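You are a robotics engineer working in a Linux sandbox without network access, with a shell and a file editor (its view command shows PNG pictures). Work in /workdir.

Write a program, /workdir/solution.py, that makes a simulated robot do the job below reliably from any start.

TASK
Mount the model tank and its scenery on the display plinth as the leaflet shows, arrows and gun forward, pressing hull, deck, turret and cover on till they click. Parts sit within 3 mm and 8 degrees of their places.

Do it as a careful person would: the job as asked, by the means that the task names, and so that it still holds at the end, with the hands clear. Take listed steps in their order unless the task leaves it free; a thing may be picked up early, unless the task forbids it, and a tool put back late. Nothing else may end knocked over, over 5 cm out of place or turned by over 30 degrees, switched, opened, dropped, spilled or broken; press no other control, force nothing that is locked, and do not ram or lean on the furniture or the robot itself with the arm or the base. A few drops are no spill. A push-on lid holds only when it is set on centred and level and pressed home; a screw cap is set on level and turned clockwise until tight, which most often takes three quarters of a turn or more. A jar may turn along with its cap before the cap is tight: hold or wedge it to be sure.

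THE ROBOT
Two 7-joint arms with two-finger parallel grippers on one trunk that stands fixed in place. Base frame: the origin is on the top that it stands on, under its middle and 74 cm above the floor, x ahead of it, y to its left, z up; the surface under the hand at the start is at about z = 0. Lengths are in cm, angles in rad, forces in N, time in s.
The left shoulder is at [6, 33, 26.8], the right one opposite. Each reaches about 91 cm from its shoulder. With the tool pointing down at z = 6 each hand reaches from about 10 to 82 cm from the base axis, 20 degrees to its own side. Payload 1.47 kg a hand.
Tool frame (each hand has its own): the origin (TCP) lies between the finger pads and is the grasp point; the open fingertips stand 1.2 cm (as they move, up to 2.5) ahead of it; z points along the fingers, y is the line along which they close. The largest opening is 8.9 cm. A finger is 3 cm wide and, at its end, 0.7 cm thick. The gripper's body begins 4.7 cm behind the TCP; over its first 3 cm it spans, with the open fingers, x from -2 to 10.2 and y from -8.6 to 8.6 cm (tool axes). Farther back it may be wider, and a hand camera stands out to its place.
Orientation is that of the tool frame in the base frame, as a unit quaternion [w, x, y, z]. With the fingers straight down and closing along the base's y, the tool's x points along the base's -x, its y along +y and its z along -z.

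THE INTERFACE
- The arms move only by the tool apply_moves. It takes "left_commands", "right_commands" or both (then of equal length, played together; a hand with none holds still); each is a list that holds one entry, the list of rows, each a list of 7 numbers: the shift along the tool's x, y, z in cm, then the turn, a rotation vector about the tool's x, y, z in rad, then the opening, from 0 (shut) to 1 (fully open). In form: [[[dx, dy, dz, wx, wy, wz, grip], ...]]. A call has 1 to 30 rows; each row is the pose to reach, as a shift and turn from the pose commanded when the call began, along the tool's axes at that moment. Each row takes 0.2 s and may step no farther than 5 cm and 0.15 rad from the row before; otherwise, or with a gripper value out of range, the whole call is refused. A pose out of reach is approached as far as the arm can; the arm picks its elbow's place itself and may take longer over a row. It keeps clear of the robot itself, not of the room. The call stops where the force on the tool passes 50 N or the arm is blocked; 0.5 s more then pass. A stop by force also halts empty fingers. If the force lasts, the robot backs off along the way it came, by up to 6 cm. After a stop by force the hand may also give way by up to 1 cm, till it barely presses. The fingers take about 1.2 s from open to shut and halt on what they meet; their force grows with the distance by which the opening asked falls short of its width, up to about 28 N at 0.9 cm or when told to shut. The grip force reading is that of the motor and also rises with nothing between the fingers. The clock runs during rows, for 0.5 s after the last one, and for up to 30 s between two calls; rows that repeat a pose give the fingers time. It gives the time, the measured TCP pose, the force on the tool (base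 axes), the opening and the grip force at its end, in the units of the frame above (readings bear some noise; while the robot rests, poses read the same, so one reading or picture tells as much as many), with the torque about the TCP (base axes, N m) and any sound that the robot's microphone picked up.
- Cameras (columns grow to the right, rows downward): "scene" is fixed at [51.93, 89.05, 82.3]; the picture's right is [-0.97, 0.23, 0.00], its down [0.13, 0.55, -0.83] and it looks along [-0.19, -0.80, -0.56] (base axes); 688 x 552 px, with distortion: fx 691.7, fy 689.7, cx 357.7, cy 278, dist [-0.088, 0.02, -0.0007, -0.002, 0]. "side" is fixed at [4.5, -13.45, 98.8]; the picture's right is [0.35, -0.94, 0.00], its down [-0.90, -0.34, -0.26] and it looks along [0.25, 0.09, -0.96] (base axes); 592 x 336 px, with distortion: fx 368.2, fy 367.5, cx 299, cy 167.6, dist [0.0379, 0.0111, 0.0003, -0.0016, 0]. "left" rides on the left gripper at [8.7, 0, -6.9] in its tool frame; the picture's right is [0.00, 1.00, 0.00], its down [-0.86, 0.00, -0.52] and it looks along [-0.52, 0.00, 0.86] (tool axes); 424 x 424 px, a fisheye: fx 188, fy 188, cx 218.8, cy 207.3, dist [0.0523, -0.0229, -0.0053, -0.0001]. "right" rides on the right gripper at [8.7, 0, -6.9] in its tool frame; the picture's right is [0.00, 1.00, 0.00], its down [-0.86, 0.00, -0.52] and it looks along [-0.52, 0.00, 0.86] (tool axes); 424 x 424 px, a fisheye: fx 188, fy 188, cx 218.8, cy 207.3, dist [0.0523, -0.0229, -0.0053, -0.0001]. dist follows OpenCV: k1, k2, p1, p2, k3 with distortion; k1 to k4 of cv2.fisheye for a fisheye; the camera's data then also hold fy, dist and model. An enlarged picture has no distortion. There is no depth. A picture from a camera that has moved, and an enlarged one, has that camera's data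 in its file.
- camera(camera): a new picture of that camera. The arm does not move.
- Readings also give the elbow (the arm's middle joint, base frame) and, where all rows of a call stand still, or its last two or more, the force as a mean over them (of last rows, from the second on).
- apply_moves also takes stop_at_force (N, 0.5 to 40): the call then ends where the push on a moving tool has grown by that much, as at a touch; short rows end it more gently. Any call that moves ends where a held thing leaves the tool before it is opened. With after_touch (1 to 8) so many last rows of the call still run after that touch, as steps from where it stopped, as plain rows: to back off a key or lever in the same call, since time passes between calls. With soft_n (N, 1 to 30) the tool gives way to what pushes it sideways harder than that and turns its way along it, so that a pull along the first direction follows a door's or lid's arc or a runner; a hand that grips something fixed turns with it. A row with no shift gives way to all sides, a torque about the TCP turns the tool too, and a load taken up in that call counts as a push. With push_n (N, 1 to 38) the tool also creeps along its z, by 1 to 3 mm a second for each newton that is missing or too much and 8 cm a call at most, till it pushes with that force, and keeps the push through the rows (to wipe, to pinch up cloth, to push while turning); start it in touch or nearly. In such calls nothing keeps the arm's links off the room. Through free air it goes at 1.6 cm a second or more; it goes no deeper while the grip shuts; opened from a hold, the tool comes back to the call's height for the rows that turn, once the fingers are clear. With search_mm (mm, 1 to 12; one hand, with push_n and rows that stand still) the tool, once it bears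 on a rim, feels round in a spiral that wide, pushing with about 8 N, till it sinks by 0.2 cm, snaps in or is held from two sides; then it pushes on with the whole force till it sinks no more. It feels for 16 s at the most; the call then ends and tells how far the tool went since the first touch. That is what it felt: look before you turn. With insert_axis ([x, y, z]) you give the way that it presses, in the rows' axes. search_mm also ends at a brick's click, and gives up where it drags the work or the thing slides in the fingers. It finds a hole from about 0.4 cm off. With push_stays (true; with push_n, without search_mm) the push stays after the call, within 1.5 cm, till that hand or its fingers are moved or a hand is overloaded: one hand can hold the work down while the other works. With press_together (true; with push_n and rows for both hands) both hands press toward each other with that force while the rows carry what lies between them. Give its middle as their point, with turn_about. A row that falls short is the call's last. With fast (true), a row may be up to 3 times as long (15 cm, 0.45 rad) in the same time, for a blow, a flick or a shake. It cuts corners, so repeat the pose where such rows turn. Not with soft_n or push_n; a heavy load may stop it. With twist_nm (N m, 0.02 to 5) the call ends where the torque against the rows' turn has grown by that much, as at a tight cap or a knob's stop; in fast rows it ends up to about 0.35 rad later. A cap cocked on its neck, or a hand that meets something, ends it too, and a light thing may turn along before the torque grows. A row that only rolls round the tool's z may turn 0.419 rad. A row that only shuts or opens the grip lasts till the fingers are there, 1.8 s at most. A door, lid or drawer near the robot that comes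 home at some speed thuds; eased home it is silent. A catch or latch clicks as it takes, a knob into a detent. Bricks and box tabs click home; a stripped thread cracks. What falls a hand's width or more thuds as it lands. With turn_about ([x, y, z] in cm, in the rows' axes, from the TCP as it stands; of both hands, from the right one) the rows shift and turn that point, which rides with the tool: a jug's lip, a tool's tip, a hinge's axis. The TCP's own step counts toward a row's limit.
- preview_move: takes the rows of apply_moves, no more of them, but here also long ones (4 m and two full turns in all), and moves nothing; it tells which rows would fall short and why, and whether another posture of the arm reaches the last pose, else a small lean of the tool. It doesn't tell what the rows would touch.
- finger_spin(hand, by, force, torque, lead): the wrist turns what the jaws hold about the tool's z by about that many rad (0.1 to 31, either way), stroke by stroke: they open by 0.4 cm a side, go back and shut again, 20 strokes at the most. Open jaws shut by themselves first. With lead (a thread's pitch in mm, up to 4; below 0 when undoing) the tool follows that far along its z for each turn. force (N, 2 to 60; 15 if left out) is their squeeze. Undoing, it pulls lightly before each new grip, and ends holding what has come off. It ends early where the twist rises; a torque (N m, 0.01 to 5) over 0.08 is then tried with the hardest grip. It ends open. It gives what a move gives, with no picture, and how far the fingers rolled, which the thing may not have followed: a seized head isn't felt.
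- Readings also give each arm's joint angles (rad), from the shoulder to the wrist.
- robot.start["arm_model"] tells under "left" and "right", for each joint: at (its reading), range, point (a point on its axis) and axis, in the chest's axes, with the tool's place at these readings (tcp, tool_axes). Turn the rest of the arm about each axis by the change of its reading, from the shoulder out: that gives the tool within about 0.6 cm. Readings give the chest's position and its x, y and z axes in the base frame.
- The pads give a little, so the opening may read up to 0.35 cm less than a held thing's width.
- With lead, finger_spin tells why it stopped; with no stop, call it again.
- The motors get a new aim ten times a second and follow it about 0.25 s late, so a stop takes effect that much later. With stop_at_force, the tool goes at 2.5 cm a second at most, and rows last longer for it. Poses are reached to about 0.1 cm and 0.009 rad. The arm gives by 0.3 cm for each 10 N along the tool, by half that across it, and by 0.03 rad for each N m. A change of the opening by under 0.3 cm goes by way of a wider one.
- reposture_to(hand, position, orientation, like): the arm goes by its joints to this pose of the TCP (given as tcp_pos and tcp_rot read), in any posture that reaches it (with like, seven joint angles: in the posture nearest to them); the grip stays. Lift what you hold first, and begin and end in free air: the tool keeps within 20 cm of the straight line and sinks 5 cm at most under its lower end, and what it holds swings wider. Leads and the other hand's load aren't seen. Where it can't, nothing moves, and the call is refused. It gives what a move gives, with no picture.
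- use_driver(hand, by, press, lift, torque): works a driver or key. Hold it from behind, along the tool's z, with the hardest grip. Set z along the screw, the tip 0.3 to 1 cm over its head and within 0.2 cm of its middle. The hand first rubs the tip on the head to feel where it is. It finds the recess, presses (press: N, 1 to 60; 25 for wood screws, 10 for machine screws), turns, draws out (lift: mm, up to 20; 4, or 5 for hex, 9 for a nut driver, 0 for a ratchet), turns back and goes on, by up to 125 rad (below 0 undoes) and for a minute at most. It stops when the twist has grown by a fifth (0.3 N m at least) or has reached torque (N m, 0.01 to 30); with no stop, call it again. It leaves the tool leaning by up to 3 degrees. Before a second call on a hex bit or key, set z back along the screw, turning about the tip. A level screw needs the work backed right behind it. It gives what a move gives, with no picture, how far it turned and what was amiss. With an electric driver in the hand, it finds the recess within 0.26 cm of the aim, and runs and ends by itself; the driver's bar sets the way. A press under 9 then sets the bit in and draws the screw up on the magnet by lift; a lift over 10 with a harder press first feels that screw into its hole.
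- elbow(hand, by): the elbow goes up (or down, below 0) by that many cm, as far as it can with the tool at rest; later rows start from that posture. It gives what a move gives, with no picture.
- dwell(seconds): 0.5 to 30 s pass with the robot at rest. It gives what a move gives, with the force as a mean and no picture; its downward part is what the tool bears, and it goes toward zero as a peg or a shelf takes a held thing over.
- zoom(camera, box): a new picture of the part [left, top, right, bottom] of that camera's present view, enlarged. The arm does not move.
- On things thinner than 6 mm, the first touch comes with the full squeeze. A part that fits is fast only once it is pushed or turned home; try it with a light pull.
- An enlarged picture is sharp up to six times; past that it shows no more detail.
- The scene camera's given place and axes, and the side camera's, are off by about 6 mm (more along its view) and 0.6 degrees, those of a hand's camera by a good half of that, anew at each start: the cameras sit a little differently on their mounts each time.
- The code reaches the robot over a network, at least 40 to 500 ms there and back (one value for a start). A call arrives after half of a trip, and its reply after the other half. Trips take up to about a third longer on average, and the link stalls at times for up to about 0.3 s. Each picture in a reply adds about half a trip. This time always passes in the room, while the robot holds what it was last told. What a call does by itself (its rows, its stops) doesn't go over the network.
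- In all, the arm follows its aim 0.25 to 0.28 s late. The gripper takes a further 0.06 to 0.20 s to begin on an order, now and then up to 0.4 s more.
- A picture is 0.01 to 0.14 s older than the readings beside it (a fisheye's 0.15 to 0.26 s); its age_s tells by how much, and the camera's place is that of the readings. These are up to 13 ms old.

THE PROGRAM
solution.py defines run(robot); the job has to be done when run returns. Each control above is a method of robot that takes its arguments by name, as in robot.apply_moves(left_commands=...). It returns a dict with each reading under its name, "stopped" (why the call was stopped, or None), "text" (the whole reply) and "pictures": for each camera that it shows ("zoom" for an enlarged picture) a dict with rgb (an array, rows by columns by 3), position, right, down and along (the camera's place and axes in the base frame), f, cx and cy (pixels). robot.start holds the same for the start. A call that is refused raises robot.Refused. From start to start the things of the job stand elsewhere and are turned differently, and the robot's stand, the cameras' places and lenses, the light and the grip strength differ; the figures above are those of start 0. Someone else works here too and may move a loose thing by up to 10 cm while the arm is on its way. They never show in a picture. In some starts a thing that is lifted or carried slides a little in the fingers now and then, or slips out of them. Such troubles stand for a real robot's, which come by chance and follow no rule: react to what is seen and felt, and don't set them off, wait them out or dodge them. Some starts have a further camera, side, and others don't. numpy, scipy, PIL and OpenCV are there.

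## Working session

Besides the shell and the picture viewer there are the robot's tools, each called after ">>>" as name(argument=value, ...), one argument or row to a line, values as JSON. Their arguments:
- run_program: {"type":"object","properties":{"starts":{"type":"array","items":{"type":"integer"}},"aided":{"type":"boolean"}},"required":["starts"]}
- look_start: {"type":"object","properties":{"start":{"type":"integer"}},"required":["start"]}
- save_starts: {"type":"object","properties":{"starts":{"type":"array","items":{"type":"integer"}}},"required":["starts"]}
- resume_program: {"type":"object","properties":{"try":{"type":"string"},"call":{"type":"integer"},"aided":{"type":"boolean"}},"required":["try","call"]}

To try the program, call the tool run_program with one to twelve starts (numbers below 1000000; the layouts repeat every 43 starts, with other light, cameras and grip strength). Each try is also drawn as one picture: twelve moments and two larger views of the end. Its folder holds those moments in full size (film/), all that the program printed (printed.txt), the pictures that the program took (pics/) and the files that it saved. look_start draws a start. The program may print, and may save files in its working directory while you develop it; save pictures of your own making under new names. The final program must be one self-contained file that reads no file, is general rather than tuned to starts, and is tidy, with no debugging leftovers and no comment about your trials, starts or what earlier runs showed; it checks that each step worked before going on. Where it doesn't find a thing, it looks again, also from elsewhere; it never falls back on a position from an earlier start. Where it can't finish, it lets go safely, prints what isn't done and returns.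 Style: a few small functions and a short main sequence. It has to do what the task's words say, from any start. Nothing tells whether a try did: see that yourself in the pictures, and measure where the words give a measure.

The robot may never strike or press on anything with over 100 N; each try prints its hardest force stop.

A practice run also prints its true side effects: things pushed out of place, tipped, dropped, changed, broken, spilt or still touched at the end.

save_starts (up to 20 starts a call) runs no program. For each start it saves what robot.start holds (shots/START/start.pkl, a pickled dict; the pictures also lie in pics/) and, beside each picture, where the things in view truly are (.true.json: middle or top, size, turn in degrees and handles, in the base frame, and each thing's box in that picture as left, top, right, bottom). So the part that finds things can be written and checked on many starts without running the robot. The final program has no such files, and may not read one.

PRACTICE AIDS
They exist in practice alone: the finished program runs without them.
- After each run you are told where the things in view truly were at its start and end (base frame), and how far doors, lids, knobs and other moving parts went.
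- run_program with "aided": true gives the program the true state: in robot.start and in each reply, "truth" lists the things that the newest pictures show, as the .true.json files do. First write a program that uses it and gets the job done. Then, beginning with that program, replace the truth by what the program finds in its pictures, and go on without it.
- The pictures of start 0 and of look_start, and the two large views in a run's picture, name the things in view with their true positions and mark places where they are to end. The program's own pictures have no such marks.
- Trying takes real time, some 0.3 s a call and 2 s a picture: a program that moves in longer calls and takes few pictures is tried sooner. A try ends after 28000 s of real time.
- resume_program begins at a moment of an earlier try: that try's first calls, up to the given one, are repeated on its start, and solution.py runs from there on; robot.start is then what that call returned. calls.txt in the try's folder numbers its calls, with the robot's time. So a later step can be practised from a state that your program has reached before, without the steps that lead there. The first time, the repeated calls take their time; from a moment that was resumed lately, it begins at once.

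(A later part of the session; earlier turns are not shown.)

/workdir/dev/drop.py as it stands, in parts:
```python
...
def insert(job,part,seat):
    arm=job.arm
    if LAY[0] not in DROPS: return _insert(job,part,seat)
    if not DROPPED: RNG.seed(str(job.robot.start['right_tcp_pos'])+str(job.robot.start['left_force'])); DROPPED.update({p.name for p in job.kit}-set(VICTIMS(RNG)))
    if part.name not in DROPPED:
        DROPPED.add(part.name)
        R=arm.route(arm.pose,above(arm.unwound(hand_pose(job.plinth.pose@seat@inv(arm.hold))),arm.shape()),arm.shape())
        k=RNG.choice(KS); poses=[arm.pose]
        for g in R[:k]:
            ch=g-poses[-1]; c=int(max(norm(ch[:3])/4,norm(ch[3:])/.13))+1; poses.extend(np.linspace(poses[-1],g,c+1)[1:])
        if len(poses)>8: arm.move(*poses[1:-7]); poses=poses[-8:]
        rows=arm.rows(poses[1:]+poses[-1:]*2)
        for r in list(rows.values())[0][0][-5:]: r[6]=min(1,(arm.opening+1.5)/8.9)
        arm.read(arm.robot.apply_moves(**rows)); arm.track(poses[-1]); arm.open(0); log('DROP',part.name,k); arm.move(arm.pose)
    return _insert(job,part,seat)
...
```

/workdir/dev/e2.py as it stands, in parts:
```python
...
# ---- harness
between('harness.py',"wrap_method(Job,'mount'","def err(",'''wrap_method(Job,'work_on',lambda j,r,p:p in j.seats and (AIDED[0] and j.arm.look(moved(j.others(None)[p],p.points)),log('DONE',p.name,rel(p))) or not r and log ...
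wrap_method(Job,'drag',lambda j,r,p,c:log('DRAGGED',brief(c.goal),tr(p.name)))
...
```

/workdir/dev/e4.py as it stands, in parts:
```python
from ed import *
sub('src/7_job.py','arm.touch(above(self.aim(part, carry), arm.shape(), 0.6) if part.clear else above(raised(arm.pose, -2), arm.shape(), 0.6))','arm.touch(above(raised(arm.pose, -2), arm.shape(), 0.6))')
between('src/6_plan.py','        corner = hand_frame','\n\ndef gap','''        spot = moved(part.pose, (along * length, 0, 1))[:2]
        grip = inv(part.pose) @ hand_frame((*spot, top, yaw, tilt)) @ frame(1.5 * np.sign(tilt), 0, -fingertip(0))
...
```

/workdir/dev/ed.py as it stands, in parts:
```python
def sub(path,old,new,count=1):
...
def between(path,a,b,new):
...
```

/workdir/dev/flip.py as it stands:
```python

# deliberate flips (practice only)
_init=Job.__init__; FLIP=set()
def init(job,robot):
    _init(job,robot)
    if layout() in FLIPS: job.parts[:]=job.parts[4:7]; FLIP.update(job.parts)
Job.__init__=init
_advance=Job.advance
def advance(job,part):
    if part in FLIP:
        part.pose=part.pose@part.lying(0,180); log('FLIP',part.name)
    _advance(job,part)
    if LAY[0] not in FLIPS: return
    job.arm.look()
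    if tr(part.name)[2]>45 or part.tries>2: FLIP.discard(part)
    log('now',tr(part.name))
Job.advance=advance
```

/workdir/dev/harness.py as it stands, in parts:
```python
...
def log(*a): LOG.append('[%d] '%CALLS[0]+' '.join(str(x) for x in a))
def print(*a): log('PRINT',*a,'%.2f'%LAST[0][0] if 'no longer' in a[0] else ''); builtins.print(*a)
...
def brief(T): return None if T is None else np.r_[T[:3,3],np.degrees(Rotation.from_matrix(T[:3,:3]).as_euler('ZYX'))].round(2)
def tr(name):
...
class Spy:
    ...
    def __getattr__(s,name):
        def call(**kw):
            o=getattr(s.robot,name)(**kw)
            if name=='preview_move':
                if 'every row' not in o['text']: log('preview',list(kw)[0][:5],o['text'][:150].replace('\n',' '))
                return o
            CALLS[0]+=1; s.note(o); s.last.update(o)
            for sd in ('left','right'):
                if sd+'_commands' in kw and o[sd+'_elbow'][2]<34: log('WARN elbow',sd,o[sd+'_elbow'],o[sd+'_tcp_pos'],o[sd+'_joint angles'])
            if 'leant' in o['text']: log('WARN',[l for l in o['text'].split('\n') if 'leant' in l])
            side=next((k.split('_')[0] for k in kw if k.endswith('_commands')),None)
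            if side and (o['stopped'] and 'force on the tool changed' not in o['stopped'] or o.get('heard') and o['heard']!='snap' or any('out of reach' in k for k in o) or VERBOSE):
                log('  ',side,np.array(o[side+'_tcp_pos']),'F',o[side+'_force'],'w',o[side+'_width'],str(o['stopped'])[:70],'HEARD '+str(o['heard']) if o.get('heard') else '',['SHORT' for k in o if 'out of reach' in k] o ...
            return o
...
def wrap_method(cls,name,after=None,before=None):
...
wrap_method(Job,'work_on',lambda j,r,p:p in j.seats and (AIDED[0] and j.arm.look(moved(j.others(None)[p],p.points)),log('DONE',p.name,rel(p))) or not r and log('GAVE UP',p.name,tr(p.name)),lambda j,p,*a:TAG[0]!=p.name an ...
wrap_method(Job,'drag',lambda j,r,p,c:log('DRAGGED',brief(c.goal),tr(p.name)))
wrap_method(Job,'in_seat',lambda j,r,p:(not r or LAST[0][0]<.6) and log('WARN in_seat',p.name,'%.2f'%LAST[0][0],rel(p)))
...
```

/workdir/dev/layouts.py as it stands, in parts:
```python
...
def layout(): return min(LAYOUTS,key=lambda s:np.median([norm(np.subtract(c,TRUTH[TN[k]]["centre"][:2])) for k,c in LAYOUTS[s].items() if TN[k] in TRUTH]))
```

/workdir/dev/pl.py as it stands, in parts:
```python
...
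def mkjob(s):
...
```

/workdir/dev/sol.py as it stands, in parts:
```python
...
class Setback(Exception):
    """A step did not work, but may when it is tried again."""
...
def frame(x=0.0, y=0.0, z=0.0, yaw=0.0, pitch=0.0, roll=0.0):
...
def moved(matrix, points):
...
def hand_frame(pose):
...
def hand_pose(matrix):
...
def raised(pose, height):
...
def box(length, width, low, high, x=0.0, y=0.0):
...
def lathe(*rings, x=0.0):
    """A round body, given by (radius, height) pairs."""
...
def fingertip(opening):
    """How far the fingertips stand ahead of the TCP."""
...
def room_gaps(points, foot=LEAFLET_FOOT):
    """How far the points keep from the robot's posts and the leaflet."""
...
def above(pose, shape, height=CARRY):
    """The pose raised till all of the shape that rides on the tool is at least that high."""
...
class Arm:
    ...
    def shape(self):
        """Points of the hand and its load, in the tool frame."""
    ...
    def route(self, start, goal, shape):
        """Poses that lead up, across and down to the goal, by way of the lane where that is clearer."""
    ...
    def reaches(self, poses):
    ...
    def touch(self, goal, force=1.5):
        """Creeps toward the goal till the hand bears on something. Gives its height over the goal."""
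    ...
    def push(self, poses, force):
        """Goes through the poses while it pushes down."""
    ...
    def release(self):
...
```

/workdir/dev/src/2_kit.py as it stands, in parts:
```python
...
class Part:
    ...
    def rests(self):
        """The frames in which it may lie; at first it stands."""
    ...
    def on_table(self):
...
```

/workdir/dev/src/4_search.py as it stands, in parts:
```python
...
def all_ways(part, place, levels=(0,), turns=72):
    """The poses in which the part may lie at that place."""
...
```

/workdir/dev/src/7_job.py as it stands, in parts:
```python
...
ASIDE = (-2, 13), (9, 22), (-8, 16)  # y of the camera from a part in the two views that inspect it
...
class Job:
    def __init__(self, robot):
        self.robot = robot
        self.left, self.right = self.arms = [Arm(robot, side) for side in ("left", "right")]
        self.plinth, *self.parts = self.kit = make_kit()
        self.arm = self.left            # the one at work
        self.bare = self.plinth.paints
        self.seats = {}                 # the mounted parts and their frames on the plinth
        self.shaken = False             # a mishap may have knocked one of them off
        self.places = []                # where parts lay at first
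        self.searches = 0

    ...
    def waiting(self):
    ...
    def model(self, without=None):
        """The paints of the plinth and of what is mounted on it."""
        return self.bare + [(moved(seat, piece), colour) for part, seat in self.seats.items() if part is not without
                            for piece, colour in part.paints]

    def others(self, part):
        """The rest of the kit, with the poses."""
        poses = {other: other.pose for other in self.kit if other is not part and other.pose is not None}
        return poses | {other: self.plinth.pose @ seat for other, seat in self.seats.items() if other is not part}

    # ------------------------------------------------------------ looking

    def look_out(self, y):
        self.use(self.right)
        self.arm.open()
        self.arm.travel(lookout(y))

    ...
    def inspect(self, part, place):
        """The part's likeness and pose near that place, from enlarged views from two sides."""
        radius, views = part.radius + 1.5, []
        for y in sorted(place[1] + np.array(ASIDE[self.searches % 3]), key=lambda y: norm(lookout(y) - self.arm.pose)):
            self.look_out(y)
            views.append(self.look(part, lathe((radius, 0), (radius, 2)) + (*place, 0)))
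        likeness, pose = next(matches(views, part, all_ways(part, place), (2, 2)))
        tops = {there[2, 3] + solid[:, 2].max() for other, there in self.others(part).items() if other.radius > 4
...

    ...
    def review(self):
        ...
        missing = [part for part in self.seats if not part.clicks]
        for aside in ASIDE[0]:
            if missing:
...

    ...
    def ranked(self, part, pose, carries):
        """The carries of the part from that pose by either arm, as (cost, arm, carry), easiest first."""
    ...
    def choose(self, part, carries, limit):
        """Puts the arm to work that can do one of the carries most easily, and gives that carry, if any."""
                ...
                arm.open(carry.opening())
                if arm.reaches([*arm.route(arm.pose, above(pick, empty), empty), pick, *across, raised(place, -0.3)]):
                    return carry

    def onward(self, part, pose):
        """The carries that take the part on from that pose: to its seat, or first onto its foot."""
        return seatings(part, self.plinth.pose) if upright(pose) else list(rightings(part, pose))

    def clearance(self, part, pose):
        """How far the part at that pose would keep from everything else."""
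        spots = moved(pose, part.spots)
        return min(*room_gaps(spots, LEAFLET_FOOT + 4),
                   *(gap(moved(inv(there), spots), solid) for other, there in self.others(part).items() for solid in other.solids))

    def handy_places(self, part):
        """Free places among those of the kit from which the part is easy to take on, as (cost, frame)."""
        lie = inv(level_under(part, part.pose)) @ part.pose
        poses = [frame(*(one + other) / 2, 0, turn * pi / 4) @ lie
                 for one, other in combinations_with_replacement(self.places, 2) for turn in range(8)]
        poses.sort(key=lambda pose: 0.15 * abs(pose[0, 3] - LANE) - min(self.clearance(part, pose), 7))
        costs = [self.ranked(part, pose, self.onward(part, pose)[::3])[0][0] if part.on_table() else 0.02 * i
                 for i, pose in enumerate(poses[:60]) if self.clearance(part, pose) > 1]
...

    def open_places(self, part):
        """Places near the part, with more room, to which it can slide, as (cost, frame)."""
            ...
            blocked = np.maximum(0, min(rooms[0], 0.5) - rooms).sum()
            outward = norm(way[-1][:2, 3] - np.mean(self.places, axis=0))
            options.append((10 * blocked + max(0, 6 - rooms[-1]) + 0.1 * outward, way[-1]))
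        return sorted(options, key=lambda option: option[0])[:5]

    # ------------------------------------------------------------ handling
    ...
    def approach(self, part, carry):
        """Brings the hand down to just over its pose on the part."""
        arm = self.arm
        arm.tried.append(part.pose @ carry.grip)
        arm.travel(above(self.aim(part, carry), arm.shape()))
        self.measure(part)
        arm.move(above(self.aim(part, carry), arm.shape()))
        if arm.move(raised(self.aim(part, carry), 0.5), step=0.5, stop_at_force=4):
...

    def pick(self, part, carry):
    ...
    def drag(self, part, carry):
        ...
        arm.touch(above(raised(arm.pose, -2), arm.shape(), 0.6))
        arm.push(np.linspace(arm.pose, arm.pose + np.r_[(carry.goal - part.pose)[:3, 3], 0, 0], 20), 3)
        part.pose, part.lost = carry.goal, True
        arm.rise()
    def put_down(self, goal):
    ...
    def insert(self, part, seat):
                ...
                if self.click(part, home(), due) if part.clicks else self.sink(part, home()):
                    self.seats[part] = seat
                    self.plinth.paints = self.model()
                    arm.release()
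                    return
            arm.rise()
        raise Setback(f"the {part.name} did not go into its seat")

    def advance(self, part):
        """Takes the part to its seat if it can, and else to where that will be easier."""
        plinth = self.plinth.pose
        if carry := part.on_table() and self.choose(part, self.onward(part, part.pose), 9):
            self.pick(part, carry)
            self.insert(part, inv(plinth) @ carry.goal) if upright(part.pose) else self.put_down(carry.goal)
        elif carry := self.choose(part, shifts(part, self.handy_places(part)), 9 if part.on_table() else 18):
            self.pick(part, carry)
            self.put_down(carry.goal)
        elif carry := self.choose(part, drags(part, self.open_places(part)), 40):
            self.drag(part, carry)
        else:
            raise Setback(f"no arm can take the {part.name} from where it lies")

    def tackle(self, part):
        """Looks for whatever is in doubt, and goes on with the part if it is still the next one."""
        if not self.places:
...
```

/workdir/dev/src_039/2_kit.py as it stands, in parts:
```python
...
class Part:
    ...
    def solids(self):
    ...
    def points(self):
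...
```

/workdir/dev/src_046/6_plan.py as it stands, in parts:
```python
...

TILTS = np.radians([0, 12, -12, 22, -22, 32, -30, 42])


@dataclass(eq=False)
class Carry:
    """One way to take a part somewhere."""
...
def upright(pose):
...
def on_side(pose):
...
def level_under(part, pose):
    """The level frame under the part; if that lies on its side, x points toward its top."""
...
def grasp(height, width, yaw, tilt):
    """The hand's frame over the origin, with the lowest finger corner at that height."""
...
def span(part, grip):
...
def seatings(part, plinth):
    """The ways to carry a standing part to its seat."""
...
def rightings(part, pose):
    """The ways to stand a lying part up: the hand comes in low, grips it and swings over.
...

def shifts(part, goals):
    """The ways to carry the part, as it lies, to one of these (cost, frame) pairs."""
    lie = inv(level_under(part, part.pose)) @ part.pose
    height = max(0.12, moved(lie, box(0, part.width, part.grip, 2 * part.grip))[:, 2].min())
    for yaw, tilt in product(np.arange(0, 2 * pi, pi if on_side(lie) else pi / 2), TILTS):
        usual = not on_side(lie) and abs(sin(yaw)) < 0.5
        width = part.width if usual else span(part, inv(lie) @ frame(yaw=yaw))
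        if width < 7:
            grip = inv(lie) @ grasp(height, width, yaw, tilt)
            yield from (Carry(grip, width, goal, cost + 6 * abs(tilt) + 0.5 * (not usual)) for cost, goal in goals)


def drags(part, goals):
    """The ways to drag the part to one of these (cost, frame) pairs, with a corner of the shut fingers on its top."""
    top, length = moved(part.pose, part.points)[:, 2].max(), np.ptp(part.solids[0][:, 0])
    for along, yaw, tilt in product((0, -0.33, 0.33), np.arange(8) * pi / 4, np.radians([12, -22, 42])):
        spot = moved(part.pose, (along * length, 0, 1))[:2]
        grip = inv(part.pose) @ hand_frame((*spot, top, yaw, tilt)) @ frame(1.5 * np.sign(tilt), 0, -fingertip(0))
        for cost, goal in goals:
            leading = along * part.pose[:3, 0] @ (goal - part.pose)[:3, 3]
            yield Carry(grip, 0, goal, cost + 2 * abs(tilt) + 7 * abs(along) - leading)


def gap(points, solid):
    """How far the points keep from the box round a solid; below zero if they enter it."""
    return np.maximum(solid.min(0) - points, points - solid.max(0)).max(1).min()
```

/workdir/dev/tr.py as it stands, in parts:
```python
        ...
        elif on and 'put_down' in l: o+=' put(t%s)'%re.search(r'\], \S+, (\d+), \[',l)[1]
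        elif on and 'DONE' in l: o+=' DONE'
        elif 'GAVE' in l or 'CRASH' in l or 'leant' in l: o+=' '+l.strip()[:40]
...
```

```bash
cd /workdir/dev; python3 - <<'E'
from ed import *
between('src/6_plan.py',"def shifts(","def gap(",'''def shifts(part, goals):
    """The ways to carry the part, as it lies, to one of these (cost, frame) pairs."""
    lie = inv(level_under(part, part.pose)) @ part.pose
    height = 3.6 if part.clear else max(0.12, moved(lie, box(0, part.width, part.grip, 2 * part.grip))[:, 2].min())
    for yaw, tilt in product(np.arange(0, 2 * pi, pi if on_side(lie) and not part.clicks else pi / 2), TILTS):
        usual = not on_side(lie) and abs(sin(yaw)) < 0.5
        across = moved(frame(yaw=-yaw) @ lie, part.solids[0] if part.clicks else part.points)[:, 1]
        width = part.width if usual else np.ptp(across)
        if span(part, inv(lie) @ frame(yaw=yaw)) < 7:
            grip = inv(lie) @ grasp(height, width, yaw, tilt) @ frame(y=-(across.min() + across.max()) / 2)
            yield from (Carry(grip, width, goal, cost + 6 * abs(tilt) + 0.5 * (not usual)) for cost, goal in goals)


def poke(spot, yaw, tilt, corner):
    """The hand's frame with the front (1) or rear (-1) corner of the shut fingers on the spot."""
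    return hand_frame((*spot, yaw, tilt)) @ frame(-1.5 * corner, 0, -fingertip(0))


def drags(part, goals):
    """The ways to drag the part by its top to one of these (cost, frame) pairs."""
    top, length = moved(part.pose, part.points)[:, 2].max(), np.ptp(part.solids[0][:, 0])
    for along, yaw, tilt in product((0, -0.33, 0.33), np.arange(8) * pi / 4, np.radians([12, -22, 42])):
        spot = moved(part.pose, (along * length, 0, part.points[:, 2].mean()))[:2]
        grip = inv(part.pose) @ poke((*spot, top), yaw, tilt, -np.sign(tilt))
        for cost, goal in goals:
            leading = along * part.pose[:3, 0] @ (goal - part.pose)[:3, 3]
            yield Carry(grip, 0, goal, cost + 2 * abs(tilt) + 7 * abs(along) - leading)


def tippings(part, pose):
    """The ways to tip a long part from its side onto its foot, by dragging its upper edge over."""
    top, length = moved(pose, part.points)[:, 2].max(), np.ptp(part.solids[0][:, 0])
    goal = frame(*-(top + EDGE) * pose[:2, 2], EDGE - top) @ pose
    for corner, along in product((1, -1), (0, -0.2, 0.2)):
        spot = moved(pose, (along * length, 0, EDGE))[:2]
        yield Carry(inv(pose) @ poke((*spot, top), atan2(*corner * pose[1::-1, 2]), 0, corner), 0, goal, abs(along))


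''')
sub('src/6_plan.py',"""TILTS = np.radians([0, 12, -12, 22, -22, 32, -30, 42])
""","""TILTS = np.radians([0, 12, -12, 22, -22, 32, -30, 42])
EDGE = 0.8      # how far from its edge a part is held to be tipped over
""")
between('src/7_job.py',"    def onward(","    def clearance(",'''    def onward(self, part, pose):
        """The carries that take the part on from that pose: to its seat, or first onto its foot."""
        if upright(pose):
            return seatings(part, self.plinth.pose)
        if on_side(pose) and part.clicks:
            return [carry for carry in tippings(part, pose) if self.clearance(part, carry.goal) > 2]
        return list(rightings(part, pose))

    def prospect(self, part, pose):
        """How hard it will be to take the part on from that pose."""
        options = self.ranked(part, pose, self.onward(part, pose)[::3]) if part.on_table() else [[0]]
        return options[0][0] if options else 30

''')
between('src/7_job.py',"        costs = [self.ranked(part, pose, self.onward","    def open_places(",'''        options = [(self.prospect(part, pose), pose) for pose in poses[:60] if self.clearance(part, pose) > 1]
        return sorted(options, key=lambda option: option[0])[:8]

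''')
sub('src/7_job.py',"""            outward = norm(way[-1][:2, 3] - np.mean(self.places, axis=0))
            options.append((10 * blocked + max(0, 6 - rooms[-1]) + 0.1 * outward, way[-1]))
""","""            outward = norm(way[-1][:2, 3] - np.mean(self.places, axis=0))
            cramped = max(0, 4 - rooms[-1]) + 0.5 * max(0, 12 - room_gaps(moved(way[-1], part.spots))[1:].min())
            options.append((10 * blocked + cramped + 0.3 * min(20, self.prospect(part, way[-1])) + 0.1 * outward, way[-1]))
""")
sub('src/7_job.py',"""        arm.push(np.linspace(arm.pose, arm.pose + np.r_[(carry.goal - part.pose)[:3, 3], 0, 0], 20), 3)
""","""        way = np.r_[(carry.goal - part.pose)[:3, 3], 0, 0]
        arm.push([arm.pose + way * (sin(a), sin(a), 1 - cos(a), 0, 0) for a in np.linspace(0, pi / 2, 28)], 3)
""")
sub('src/7_job.py',"""        arm = self.arm
        self.approach(part, carry)
        arm.touch(above(raised(arm.pose, -2), arm.shape(), 0.6))
        way = np.r_[(carry.goal - part.pose)[:3, 3], 0, 0]
""","""        arm, way = self.arm, np.r_[(carry.goal - part.pose)[:3, 3], 0, 0]
        self.approach(part, carry)
        arm.touch(above(raised(arm.pose, -2), arm.shape(), 0.6))
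""")
between('src/7_job.py',"    def advance(","    def tackle(",'''    def advance(self, part):
        """Takes the part to its seat if it can, and else to where that will be easier."""
        plinth = self.plinth.pose
        direct = part.on_table() and self.choose(part, self.onward(part, part.pose), 9)
        carry = (direct or self.choose(part, shifts(part, self.handy_places(part)), 9 if part.on_table() else 18)
                 or self.choose(part, drags(part, self.open_places(part)), 40))
        if not carry:
            raise Setback(f"no arm can take the {part.name} from where it lies")
        if not carry.width:
            return self.drag(part, carry)
        self.pick(part, carry)
        if direct and upright(part.pose):
            return self.insert(part, inv(plinth) @ carry.goal)
        self.put_down(carry.goal)

''')
sub('src/7_job.py',"""                    self.seats[part] = seat
                    self.plinth.paints = self.model()
                    arm.release()
                    return
""","""                    self.note_mounted(part, seat)
                    return arm.release()
""")
sub('src/7_job.py',"""    # ------------------------------------------------------------ looking
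""",'''    def note_mounted(self, part, seat):
        self.seats[part] = seat
        self.plinth.paints = self.model()
        self.shaken = not part.clicks and all(other.clicks for other in self.waiting())
        part.tries = self.left.stalls = self.right.stalls = 0

    # ------------------------------------------------------------ looking
''')
sub('src/7_job.py',"self.shaken = False             # a mishap may have knocked one of them off","self.unsure = False             # the scenery is due for a look, being complete or after a mishap")
sub('src/7_job.py',"self.shaken","self.unsure",0)
sub('src/7_job.py',"for aside in ASIDE[0]:","for aside in (*ASIDE[0], ASIDE[2][0]):")
sub('src/7_job.py',"""        radius, views = part.radius + 1.5, []""","""        radius, reach, views = part.radius + 1.5, max(2, part.radius / 2), []""")
sub('src/7_job.py',"lathe((radius, 0), (radius, 2)) +","lathe((radius, 0), (radius, reach)) +")
sub('src/7_job.py',"all_ways(part, place), (2, 2)))","all_ways(part, place), (reach, reach)))")
sub('src/7_job.py',"""                if arm.reaches([*arm.route(arm.pose, above(pick, empty), empty), pick, *across, raised(place, -0.3)]):""",
"""                beyond = pick + np.r_[0.02 * (arm.base - pick[:2]), -0.5, 0, 0]
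                if arm.reaches([*arm.route(arm.pose, above(pick, empty), empty), beyond, *across, raised(place, -0.3)]):""")
sub('harness.py',"lambda j,r,p,c:log('DRAGGED',brief(c.goal),tr(p.name))","lambda j,r,p,c:log('DRAGGED',brief(c.goal)[:3],tr(p.name))")
sub('tr.py',"        elif on and 'DONE' in l","        elif 'DRAGGED' in l: o+=' drag(t%s)'%re.search(r'\\], \\S+, (\\d+), \\[',l)[1]\n        elif on and 'DONE' in l")
sub('harness.py',"log('preview',list(kw)[0][:5],o['text'][:150].replace('\\n',' '))","log('preview',list(kw)[0][:5],o['text'][28:110].replace('\\n',' '))")
sub('drop.py',"    if not DROPPED:","    if not DROPPED:")
E
cat > mode.py <<'E'

LAY=[None]
def setup(j,r,*a):
    LAY[0]=layout()
    if LAY[0] in DROPS: j.parts[:]=j.parts[4:]
wrap_method(Job,'__init__',setup)
FLIPS=(); DROPS=(27,28,34,38); KS=[4,5,6,7]
VICTIMS=lambda r:['cover',r.choice(['hull','deck','turret'])]
E
./build.sh harness.py layouts.py mode.py flip.py drop.py; python3 pl.py 13 30 | cut -c1-330
cat > q1.py <<'E'
from pl import *
import time
j=mkjob(27)
for p in j.parts[:7]: j.seats[p]=frame(*p.seat)
for p in (j.parts[7],j.parts[6],j.parts[4]):
    j.seats.pop(p,0)
    p.pose=frame(31.9,-22.1,0,np.radians(26))@p.rests()[1]; t=time.time()
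    for name,cs in (('onward',j.onward(p,p.pose)),('shift',shifts(p,j.handy_places(p))),('drag',drags(p,j.open_places(p)))):
        for c,a,k in j.ranked(p,p.pose,cs)[:1]: print(p.name,name,a.side,round(c,1),k.width,hand_pose(p.pose@k.grip).round(1),hand_pose(k.goal@k.grip).round(1),brief(p.pose)[:3],round(time.time()-t,1))
j=mkjob(36); p=j.parts[4]
for c,a,k in j.ranked(p,p.pose,drags(p,j.open_places(p)))[:2]: print(a.side,round(c,1),k.width,hand_pose(p.pose@k.grip).round(1),hand_pose(k.goal@k.grip).round(1))
E
python3 q1.py
```

```text
1242 sol.py
13 [ 19.   2. 165.] r1.0 l2.0 r2.4 l5.7 [hull [  6. -24. -16.] r19.3: r19.2 drag r10.5 [  3.4 -23.2   4.6   2.4  -0.4] [-2.3  5.5]] r0.9 r1.2 r0.2
30 [ 13. -16. -93.] r0.9 r1.9 r4.3 r4.6 [hull [ 27. -38. -10.] r11.3: r5.9] [deck [ 16. -35. -99.] l29.7: r22.0 drag r6.8 [ 15.6 -35.3   3.8   0.   -0.4] [5.5 2.3]] r2.7 r1.3
cover onward right 0.3 0 [ 31.2 -20.6   8.2   2.    0. ] [ 28.3 -14.6   3.2   2.    0. ] [ 31.462 -21.201   2.9  ] 0.6
cover shift right 0.7 5.800000000000006 [ 32.7 -23.8   5.7   0.5   0. ] [ 25.1 -54.8   5.7  -2.4   0. ] [ 31.462 -21.201   2.9  ] 0.8
cover drag right 3.4 0 [ 33.4 -23.1   8.5   0.8   0.2] [ 31.1 -17.6   8.5   0.8   0.2] [ 31.462 -21.201   2.9  ] 1.4
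turret onward right 12.1 0 [ 31.2 -20.6   5.8   2.    0. ] [ 29.3 -16.8   3.2   2.    0. ] [ 31.463 -21.205   1.758] 0.7
turret shift right 13.8 1.1361225593002098 [ 31.8 -21.9   2.6   0.5   0. ] [ 26.6 -56.3   2.6  -2.4   0. ] [ 31.463 -21.205   1.758] 0.9
turret drag right 15.9 0 [ 32.5 -21.2   6.1   0.8   0.2] [ 30.2 -15.7   6.1   0.8   0.2] [ 31.463 -21.205   1.758] 1.5
hull onward right 12.4 0 [ 31.2 -20.6   6.5   2.    0. ] [ 29.  -16.2   3.2   2.    0. ] [ 31.462 -21.201   2.05 ] 0.6
hull shift right 25.7 0.15000000000000302 [ 32.2 -22.8   2.6   0.5   0. ] [ 25.9 -55.6   2.6  -2.4   0. ] [ 31.462 -21.201   2.05 ] 0.8
hull drag right 16.3 0 [ 32.  -21.3   6.8   1.6   0.2] [ 29.7 -15.7   6.8   1.6   0.2] [ 31.462 -21.201   2.05 ] 1.4
right 4.6 0 [ 20.4 -31.6   4.6   0.   -0.4] [ 26.  -33.9   4.6   0.   -0.4]
right 4.7 0 [ 20.6 -31.9   4.6   0.8  -0.4] [ 26.1 -34.2   4.6   0.8  -0.4]
```

```bash
cd /workdir/dev; ls; wc -l src/*; cat build.sh; cat mode.py
```

```text
a.txt
a1.py
a2.py
a3.py
am.py
b.txt
ba.py
ba1.py
ba2.py
ba3.py
build.sh
c1.py
c2.py
c3.py
cal.pkl
ck.py
cn.py
common.py
cover46.pkl
coverup.pkl
drop.py
e1.py
e2.py
e3.py
e4.py
ed.py
flip.py
h1.py
harness.py
hullv.pkl
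k1.py
k2.py
lay1.png
lay2.png
layouts.py
lg.py
m.png
m_deck.png
m_drums.png
m_hull.png
m_plate.png
m_tree.png
m_turret.png
m_wall.png
mode.py
motion.py
o1.py
o2.py
off.py
p1.py
p2.py
pairs39.pkl
par0.pkl
par8.pkl
pl.py
pl46.pkl
plinthv.pkl
q1.py
q2.py
q3.py
q4.py
q5.py
q6.py
q7.py
q8.py
q9.py
rg.sh
s2.py
s3.py
sk.py
sol.py
sol_old.py
src
src_039
src_046
st.py
stub.py
survey.py
t.png
t1.py
t2.png
tile.py
tr.py
x1.py
x2.py
x3.py
x4.py
x5.py
   81 src/1_geometry.py
  105 src/2_kit.py
  147 src/3_vision.py
  104 src/4_search.py
  264 src/5_arm.py
  107 src/6_plan.py
  434 src/7_job.py
 1242 total
#!/bin/bash
# build.sh [extra files...] -> /workdir/solution.py ; also dev/sol.py (clean)
cd /workdir/dev; cat src/*.py > sol.py; cat sol.py "$@" > ../solution.py; python3 -c "import ast;ast.parse(open('/workdir/solution.py').read())"; wc -l sol.py

LAY=[None]
def setup(j,r,*a):
    LAY[0]=layout()
    if LAY[0] in DROPS: j.parts[:]=j.parts[4:]
wrap_method(Job,'__init__',setup)
FLIPS=(); DROPS=(27,28,34,38); KS=[4,5,6,7]
VICTIMS=lambda r:['cover',r.choice(['hull','deck','turret'])]
```

```bash
cd /workdir/dev; cat src/1_geometry.py src/2_*.py src/3_*.py
```

```text
"""Mounts the model tank and its scenery on the display plinth.

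Parts are found by colour and outline with the hand cameras, gripped across their sides and lowered
into their seats by touch. Lengths are in cm and angles in rad. A frame is a 4 x 4 matrix. A hand's
pose is (x, y, z, yaw, tilt): yaw is the side on which its camera is, and tilt raises the camera.
"""
from contextlib import suppress
from dataclasses import dataclass
from itertools import combinations_with_replacement, islice, product
from math import atan2, cos, pi, sin, sqrt

import cv2
import numpy as np
from numpy.linalg import inv, norm
from scipy.ndimage import gaussian_filter1d, map_coordinates
from scipy.optimize import least_squares
from scipy.spatial.transform import Rotation


class Setback(Exception):
    """A step did not work, but may when it is tried again."""


# ---------------------------------------------------------------- geometry

def frame(x=0.0, y=0.0, z=0.0, yaw=0.0, pitch=0.0, roll=0.0):
    matrix = np.eye(4)
    matrix[:3, :3] = Rotation.from_euler("ZYX", [yaw, pitch, roll]).as_matrix()
    matrix[:3, 3] = x, y, z
    return matrix


def nudge(change):
    """The frame of a shift and a rotation vector."""
    matrix = np.eye(4)
    matrix[:3, :3] = cv2.Rodrigues(np.array(change[3:], float))[0]
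    matrix[:3, 3] = change[:3]
    return matrix


def change_of(matrix):
    return np.r_[matrix[:3, 3], Rotation.from_matrix(matrix[:3, :3]).as_rotvec()]


def moved(matrix, points):
    return np.asarray(points) @ matrix[:3, :3].T + matrix[:3, 3]


def hand_frame(pose):
    return frame(*pose[:4], -pose[4], pi)


def hand_pose(matrix):
    return np.r_[matrix[:3, 3], atan2(matrix[0, 1], -matrix[1, 1]), atan2(matrix[2, 0], -matrix[2, 2])]


def raised(pose, height):
    return pose + np.array([0, 0, height, 0, 0])


def wrap(angle):
    return (angle + pi) % (2 * pi) - pi


def difference(pose, other):
    return np.r_[pose[:3] - other[:3], wrap(pose[3:] - other[3:])]


def mirrored(*points):
    return np.r_[points, np.multiply(points, [1, -1, 1])].astype(float)


def box(length, width, low, high, x=0.0, y=0.0):
    return np.array(list(product((x - length / 2, x + length / 2), (y - width / 2, y + width / 2), (low, high))))


def lathe(*rings, x=0.0):
    """A round body, given by (radius, height) pairs."""
    return np.array([(x + r * cos(a), r * sin(a), z) for r, z in rings for a in np.arange(20) * pi / 10])


# ---------------------------------------------------------------- the kit

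ONE_WAY = [(0, 0), (pi, pi)]
EITHER_WAY = list(product((0, pi), repeat=2))
ANY_WAY = list(product(np.arange(8) * pi / 4, (pi / 2, -pi / 2)))

# Colours are RGB as shares of the table's.
TABLE, RIM, BLACK, SAND = (1, 1, 1), (0.55, 0.55, 0.55), (0.38, 0.37, 0.35), (0.92, 0.76, 0.51)
BRICK, MORTAR, BRASS, YELLOW = (0.59, 0.33, 0.26), (0.9, 0.71, 0.6), (0.86, 0.7, 0.34), (1.3, 1.07, 0.3)
BLUE, FIR, OLIVE, SOOT = (0.29, 0.43, 0.69), (0.21, 0.42, 0.21), (0.33, 0.35, 0.3), (0.25, 0.25, 0.25)
GREEN, GRILLE, LETTERING, GLASS = (0.45, 0.54, 0.39), (0.35, 0.4, 0.31), (0.6, 0.5, 0.28), (0.966, 1.035, 1)


@dataclass(eq=False)
class Part:
    """A part in its own frame: the origin is under its middle, and its front is toward -x."""
    name: str
    pieces: list                # convex point sets that make up its outline
    paints: list                # (point set, colour) pairs that draw it, in this order
    tint: tuple                 # RGB weights under which it is brighter than its surroundings
    seat: tuple = (0, 0, 0)     # its place in the plinth's frame
    depth: float = 0.0          # how far it sinks into its seat
    width: float = 0.0          # between the fingers
    grip: float = 0.0           # height of the fingertips over its foot
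    ways: list = None           # the hand's yaw on the part and over the plinth
    clicks: bool = False
    clear: bool = False
    falls: tuple = ()           # pitch and roll, in degrees, at which it can lie on its side
    solids: list = None         # the room that it takes up, where that is more than the pieces
    par: float = 0.87           # the likeness at which a find is sure
    pose: np.ndarray = None     # where it was last seen
    likeness: float = 0.0       # how well it matched there
    known: bool = False         # it has been found at some time
    lost: bool = True           # it has to be looked for
    tries: int = 0

    def __post_init__(self):
        self.solids = self.solids or self.pieces
        self.points = np.vstack(self.solids)
        self.spots = np.vstack([list(product(*map(np.linspace, s.min(0), s.max(0), (7, 3, 2)))) for s in self.solids])
        self.radius = norm(self.points[:, :2], axis=1).max()
        self.colour = self.paints[len(self.pieces) - 1][1]

    def was_near(self, pose):
        return self.known and norm(pose[:2, 3] - self.pose[:2, 3]) < 18

    def lying(self, pitch, roll):
        """Its frame when it lies on the table, turned by so many degrees."""
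        turn = frame(0, 0, 0, 0, *np.radians([pitch, roll]))
        return frame(*-turn[:2, 2], -moved(turn, self.points)[:, 2].min()) @ turn

    def rests(self):
        """The frames in which it may lie; at first it stands."""
        return [np.eye(4), *(self.lying(*fall) for fall in self.falls * self.known)]

    def on_table(self):
        return any(np.allclose(self.pose[2], rest[2]) for rest in [*self.rests(), self.lying(0, 180)])


def painted(colour, *pieces):
    return [(piece, colour) for piece in pieces]


def arrow(tip, z):
    return painted(YELLOW, mirrored((tip, 0, z), (tip + 1.38, 0.81, z)), box(1.7, 0.68, z, z, x=tip + 2.15))


def make_kit():
    """The plinth, and then the parts in the order of the leaflet."""
    base, ground = box(20.4, 6.4, 0, 1), box(19.31, 5.32, 1.1, 1.8)
    wall = [box(3.6, 1, 0, 0.4), *(box(3.47 - 0.475 * i, 0.69, 0.4, 1.555 + 0.239 * i) for i in range(4))]
    plate = [box(4.6, 0.8, 0, 0.4), box(4.6, 0.5, 0.4, 1.85)]
    drums = [box(2, 1.6, 0, 0.4), *(lathe((0.429, 0.4), (0.429, 1.72), x=x) for x in (-0.457, 0.457))]
    tree = [lathe((0.8, 0), (0.8, 0.4)), lathe((0.95, 0.7), (0.95, 1.4), (0.72, 2.4), (0.03, 4.2))]
    hull = [box(9.82, 4.1, 1.65, 1.8),
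            mirrored((-5, 2, 1.4), (4.85, 2, 1.4), (-5, 2, 0.85), (4.85, 2, 0.85), (-3.7, 2, 0), (3.5, 2, 0))]
    deck = [mirrored((-4.92, 2.03, 0.33), (4.92, 2.03, 0.33), (-3.35, 1.94, 1), (4.84, 1.94, 1)), box(8.7, 2.5, 0, 0.3)]
    octagon = [(-2.34, 0.69), (-1.33, 1.66), (1.12, 1.66), (2.34, 1.245)]
    turret = [mirrored(*[(x, y, z) for x, y in octagon for z in (0.35, 1.2)]), box(5.9, 0.22, 0.8, 1, x=-5.25)]
    sight, rim = box(0.25, 0.25, 1.5, 1.5, -1.15, 0.68), box(19.8, 5.8, 0, 0.15)
    case = box(19.8, 5.8, 0, 5.8)
    bars = [bar * (side, side, 1) for bar in (box(20, 0.4, 0, 0.3, y=2.8), box(0.4, 6, 0, 0.3, x=9.8)) for side in (1, -1)]
    return [
        Part("plinth", [ground], [(base, BLACK), (ground, SAND), *arrow(-1.61, 1.8)], (0.5, 0.5, -1),
             solids=[base, ground]),
        Part("wall", wall, [*painted(BRICK, *wall), (box(2.8, 0.6, 2.1, 2.1), MORTAR)], (1, -0.7, -0.7),
             (-7.2, 1.7, 1.3), 0.5, 0.71, 0.75, EITHER_WAY, falls=((0, 95),), par=0.82),
        Part("name plate", plate, [*painted(BRASS, *plate), (box(3.8, 0, 0.85, 1.4), LETTERING)], (0.5, 0.5, -1.2),
             (-6.9, -1.8, 1.3), 0.5, 0.53, 0.75, EITHER_WAY, falls=((0, 96),), par=0.82),
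        Part("drums", drums, painted(BLUE, *drums), (-1, -0.3, 1),
             (7.99, -1.33, 1.3), 0.5, 0.83, 0.75, EITHER_WAY, falls=((0, 106), (95, 0))),
        Part("tree", tree, list(zip(tree, (SAND, FIR))), (-0.4, 0.2, -0.6),
             (8.1, 1.3, 1.3), 0.5, 2.0, 0.7, ANY_WAY, falls=((0, 99),)),
        Part("hull", hull, painted(OLIVE, *hull) + arrow(-2.77, 0.63), (-0.4, 0, -0.4),
             (0.85, 0, 1.8), 0.25, 4.09, 0.6, ONE_WAY, clicks=True, falls=((0, 90),)),
        Part("deck", deck, [*painted(GREEN, *deck), (box(2.4, 3, 1, 1, x=3.2), GRILLE)], (-0.5, 1, -0.8),
             (0.85, 0, 3.27), 0.3, 3.96, 0.48, ONE_WAY, clicks=True),
        Part("turret", turret, [*painted(GREEN, *turret), (sight, SOOT)], (-0.5, 1, -0.8),
             (0.63, 0, 3.9), 0.37, 3.43, 0.48, ONE_WAY, clicks=True, falls=((0, 95),),
             solids=[turret[0], box(5.9, 1.6, 0.35, 1.2, x=-5.25), box(2, 2, 0, 1.5)]),
        Part("cover", [rim], [(case, GLASS), *painted(RIM, *bars)], (-0.3, -0.3, -0.3),
             (0, 0, 1), 0.8, 5.82, 3.0, EITHER_WAY, clicks=True, clear=True, falls=((0, 90),), solids=[case], par=0.68),
    ]


# ---------------------------------------------------------------- measuring by outline

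MOUNT = np.array([[0, -0.8557, -0.5175, 8.673], [1, 0, 0, 0], [0, -0.5175, 0.8557, -6.917], [0, 0, 0, 1]])
CAST = (0.96, 0.99, 1)  # the table's hue beside white


def project(lens, camera, points):
    seen = (points - camera[:3, 3]) @ camera[:3, :3]
    if lens.get("model") == "fisheye":
        off_axis = np.hypot(seen[..., :1], seen[..., 1:2]) + 1e-9
        angle = np.arctan2(off_axis, seen[..., 2:])
        scale = angle * np.polyval([*lens["dist"][::-1], 1], angle ** 2) / off_axis
    else:
        scale = 1 / np.maximum(seen[..., 2:], 0.5)
    return seen[..., :2] * scale * lens["f"] + [lens["cx"], lens["cy"]]


def zoom_box(lens, camera, points):
    """The box in the fisheye picture whose enlargement, which is free of distortion, shows the points."""
    rays = np.clip(project(dict(f=1, cx=0, cy=0), camera, points), (-1.6, -1.4), (1.6, 0.8))
    middle, half = (rays.min(0) + rays.max(0)) / 2, max(0.19, np.ptp(rays, axis=0).max() / 2 + 0.08)
    square = np.array([[(middle[0] + x, middle[1] + y, 1) for x in (-half, half)] for y in (-half, half)])
    corners = project(lens, np.eye(4), square)
    edges = corners[:, 0, 0].max(), corners[0, :, 1].max(), corners[:, 1, 0].min(), corners[1, :, 1].min()
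    return [int(edge) for edge in np.clip(np.add(edges, (-2, -2, 3, 3)), 0, lens["rgb"].shape[0] - 1)]


class View:
    """A picture of a hand's camera, with a mask of what is hidden in it and a drawing of what is expected."""

    def __init__(self, picture, white, mount_error):
        self.picture, self.mount_error = picture, mount_error
        self.rgb = (picture["rgb"] / white / CAST).astype(np.float32)
        self.nominal = np.eye(4)
        self.nominal[:3] = np.transpose([picture[key] for key in ("right", "down", "along", "position")])
        self.eye, self.hand = self.nominal[:3, 3], self.nominal @ inv(MOUNT)
        self.hidden, self.backdrop = np.zeros(self.rgb.shape[:2], np.uint8), np.ones_like(self.rgb)
        if picture.get("model") == "fisheye":
            self.hidden = cv2.dilate(cv2.erode(np.uint8(picture["rgb"].max(2) < 12), np.ones((5, 5))), np.ones((15, 15)))

    def hide(self, pieces):
        self.hidden |= cv2.dilate(self.mask(pieces), np.ones((15, 15)))

    def project(self, points):
        return project(self.picture, self.nominal @ nudge(self.mount_error), points)

    def mask(self, pieces):
        mask = np.zeros(self.rgb.shape[:2], np.uint8)
        for piece in pieces:
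            fill(mask, self.project(piece), 1)
        return mask


def fill(image, pixels, value):
    cv2.fillConvexPoly(image, cv2.convexHull(np.round(pixels * 16).astype(np.int32)), value, shift=4)


def outline(view, part, pose):
    """Points of the part that lie on its visible outline, with their outward directions in the picture."""
    points, normals = [], []
    for piece in part.pieces:
        pixels = view.project(moved(pose, piece))
        corners = cv2.convexHull(pixels.astype(np.float32), returnPoints=False).ravel()
        for i, j in zip(corners, np.roll(corners, -1)):
            side = pixels[j] - pixels[i]
            count = int(np.clip(norm(side) / 3, 1, 300))
            points.extend(piece[i] + np.outer((np.arange(count) + 0.5) / count, piece[j] - piece[i]))
            normals.extend([side[::-1] * [1, -1] / (norm(side) + 1e-9)] * count)
    points, normals = np.array(points), np.array(normals)
    covered = view.mask([moved(pose, piece) for piece in part.pieces]) | view.hidden
    covered = np.pad(covered[5:-5, 5:-5], 5, constant_values=1)
    beside = view.project(moved(pose, points)) + 2 * normals
    visible = map_coordinates(covered, beside.T[::-1], order=0, cval=1) == 0
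    return points[visible], normals[visible]


def nearest_edges(view, part, pose, reach):
    """Pairs the outline with the edges within `reach` pixels, and tells which of those are distinct."""
    points, normals = outline(view, part, pose)
    if len(points) < 20:
        raise Setback(f"the {part.name} went out of sight")
    contrast = cv2.GaussianBlur(view.rgb, (0, 0), 0.7)
    contrast = (np.log(0.2 + contrast) if reach > 3 else contrast) @ part.tint   # the log hides shading but shifts edges
    steps = np.arange(-reach - 3, reach + 3.1, 0.5)
    pixels = view.project(moved(pose, points))
    lines = pixels[:, None] + steps[:, None] * normals[:, None]
    fall = -gaussian_filter1d(map_coordinates(contrast, lines.T[::-1], order=1, mode="nearest").T, 2, order=1)
    peak = (fall * np.exp(-0.5 * (steps / reach) ** 2))[:, 6:-6].argmax(1) + 6
    before, at, after = (fall[np.arange(len(peak)), peak + i] for i in (-1, 0, 1))
    offset = steps[peak] + np.clip(0.25 * (before - after) / np.minimum(before - 2 * at + after, -1e-9), -0.5, 0.5)
    distinct = (at > np.maximum(before, after)) & (at > max(0.006, 0.25 * np.median(at)))
    return points, normals, pixels + offset[:, None] * normals, distinct


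def misfit(view, pose, edges):
    points, normals, pixels, distinct = edges
    return ((view.project(moved(pose, points)) - pixels) * normals).sum(1)[distinct]


def shifted(pose, x, y, yaw):
    """The pose slid over the table and turned on the spot."""
    return frame(*(pose[:3, 3] + (x, y, 0)), yaw) @ frame(*-pose[:3, 3]) @ pose


def solve(errors, count, reach):
    """The small amounts that do away with most of the errors; those that are far out count little."""
    def softened(amounts):
        sizes = errors(amounts) / scale
        return np.r_[scale * np.sign(sizes) * np.sqrt(np.log1p(sizes ** 2)), 10 * amounts]

    scale = max(0.7, reach / 4)
    return least_squares(softened, np.zeros(count), x_scale="jac", max_nfev=15).x


def fit(view, part, pose):
    """The pose near the given one at which the part's outline lies on the picture's edges."""
    pixels_per_cm = view.picture["f"] / norm(pose[:3, 3] - view.eye)
    for reach in np.geomspace(np.clip(0.3 * pixels_per_cm, 6, 16), 3, 4).round():
        edges = nearest_edges(view, part, pose, reach)
        pose = shifted(pose, *solve(lambda x: misfit(view, shifted(pose, *x), edges), 3, reach))
    return pose


def support(view, part, pose):
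    """The share of the outline that the picture bears out."""
    edges = nearest_edges(view, part, pose, 4)
    return (abs(misfit(view, pose, edges)) < 2).sum() / len(edges[0])


def fit_mount(views, part, pose):
    """Finds a part's pose together with the mount error that several views of it share."""
    mount_error = views[0].mount_error
    for reach in (24, 14, 8, 5, 3):
        edges = [nearest_edges(view, part, pose, reach) for view in views]
        so_far = mount_error.copy()

        def errors(x):
            mount_error[:] = so_far + x[3:]
            trial = shifted(pose, *x[:3])
            return np.concatenate([*map(misfit, views, [trial] * len(views), edges), mount_error[3:] / 0.005])

        amounts = solve(errors, 9, reach)
        mount_error[:] = so_far + amounts[3:]
        pose = shifted(pose, *amounts[:3])
    return pose
```

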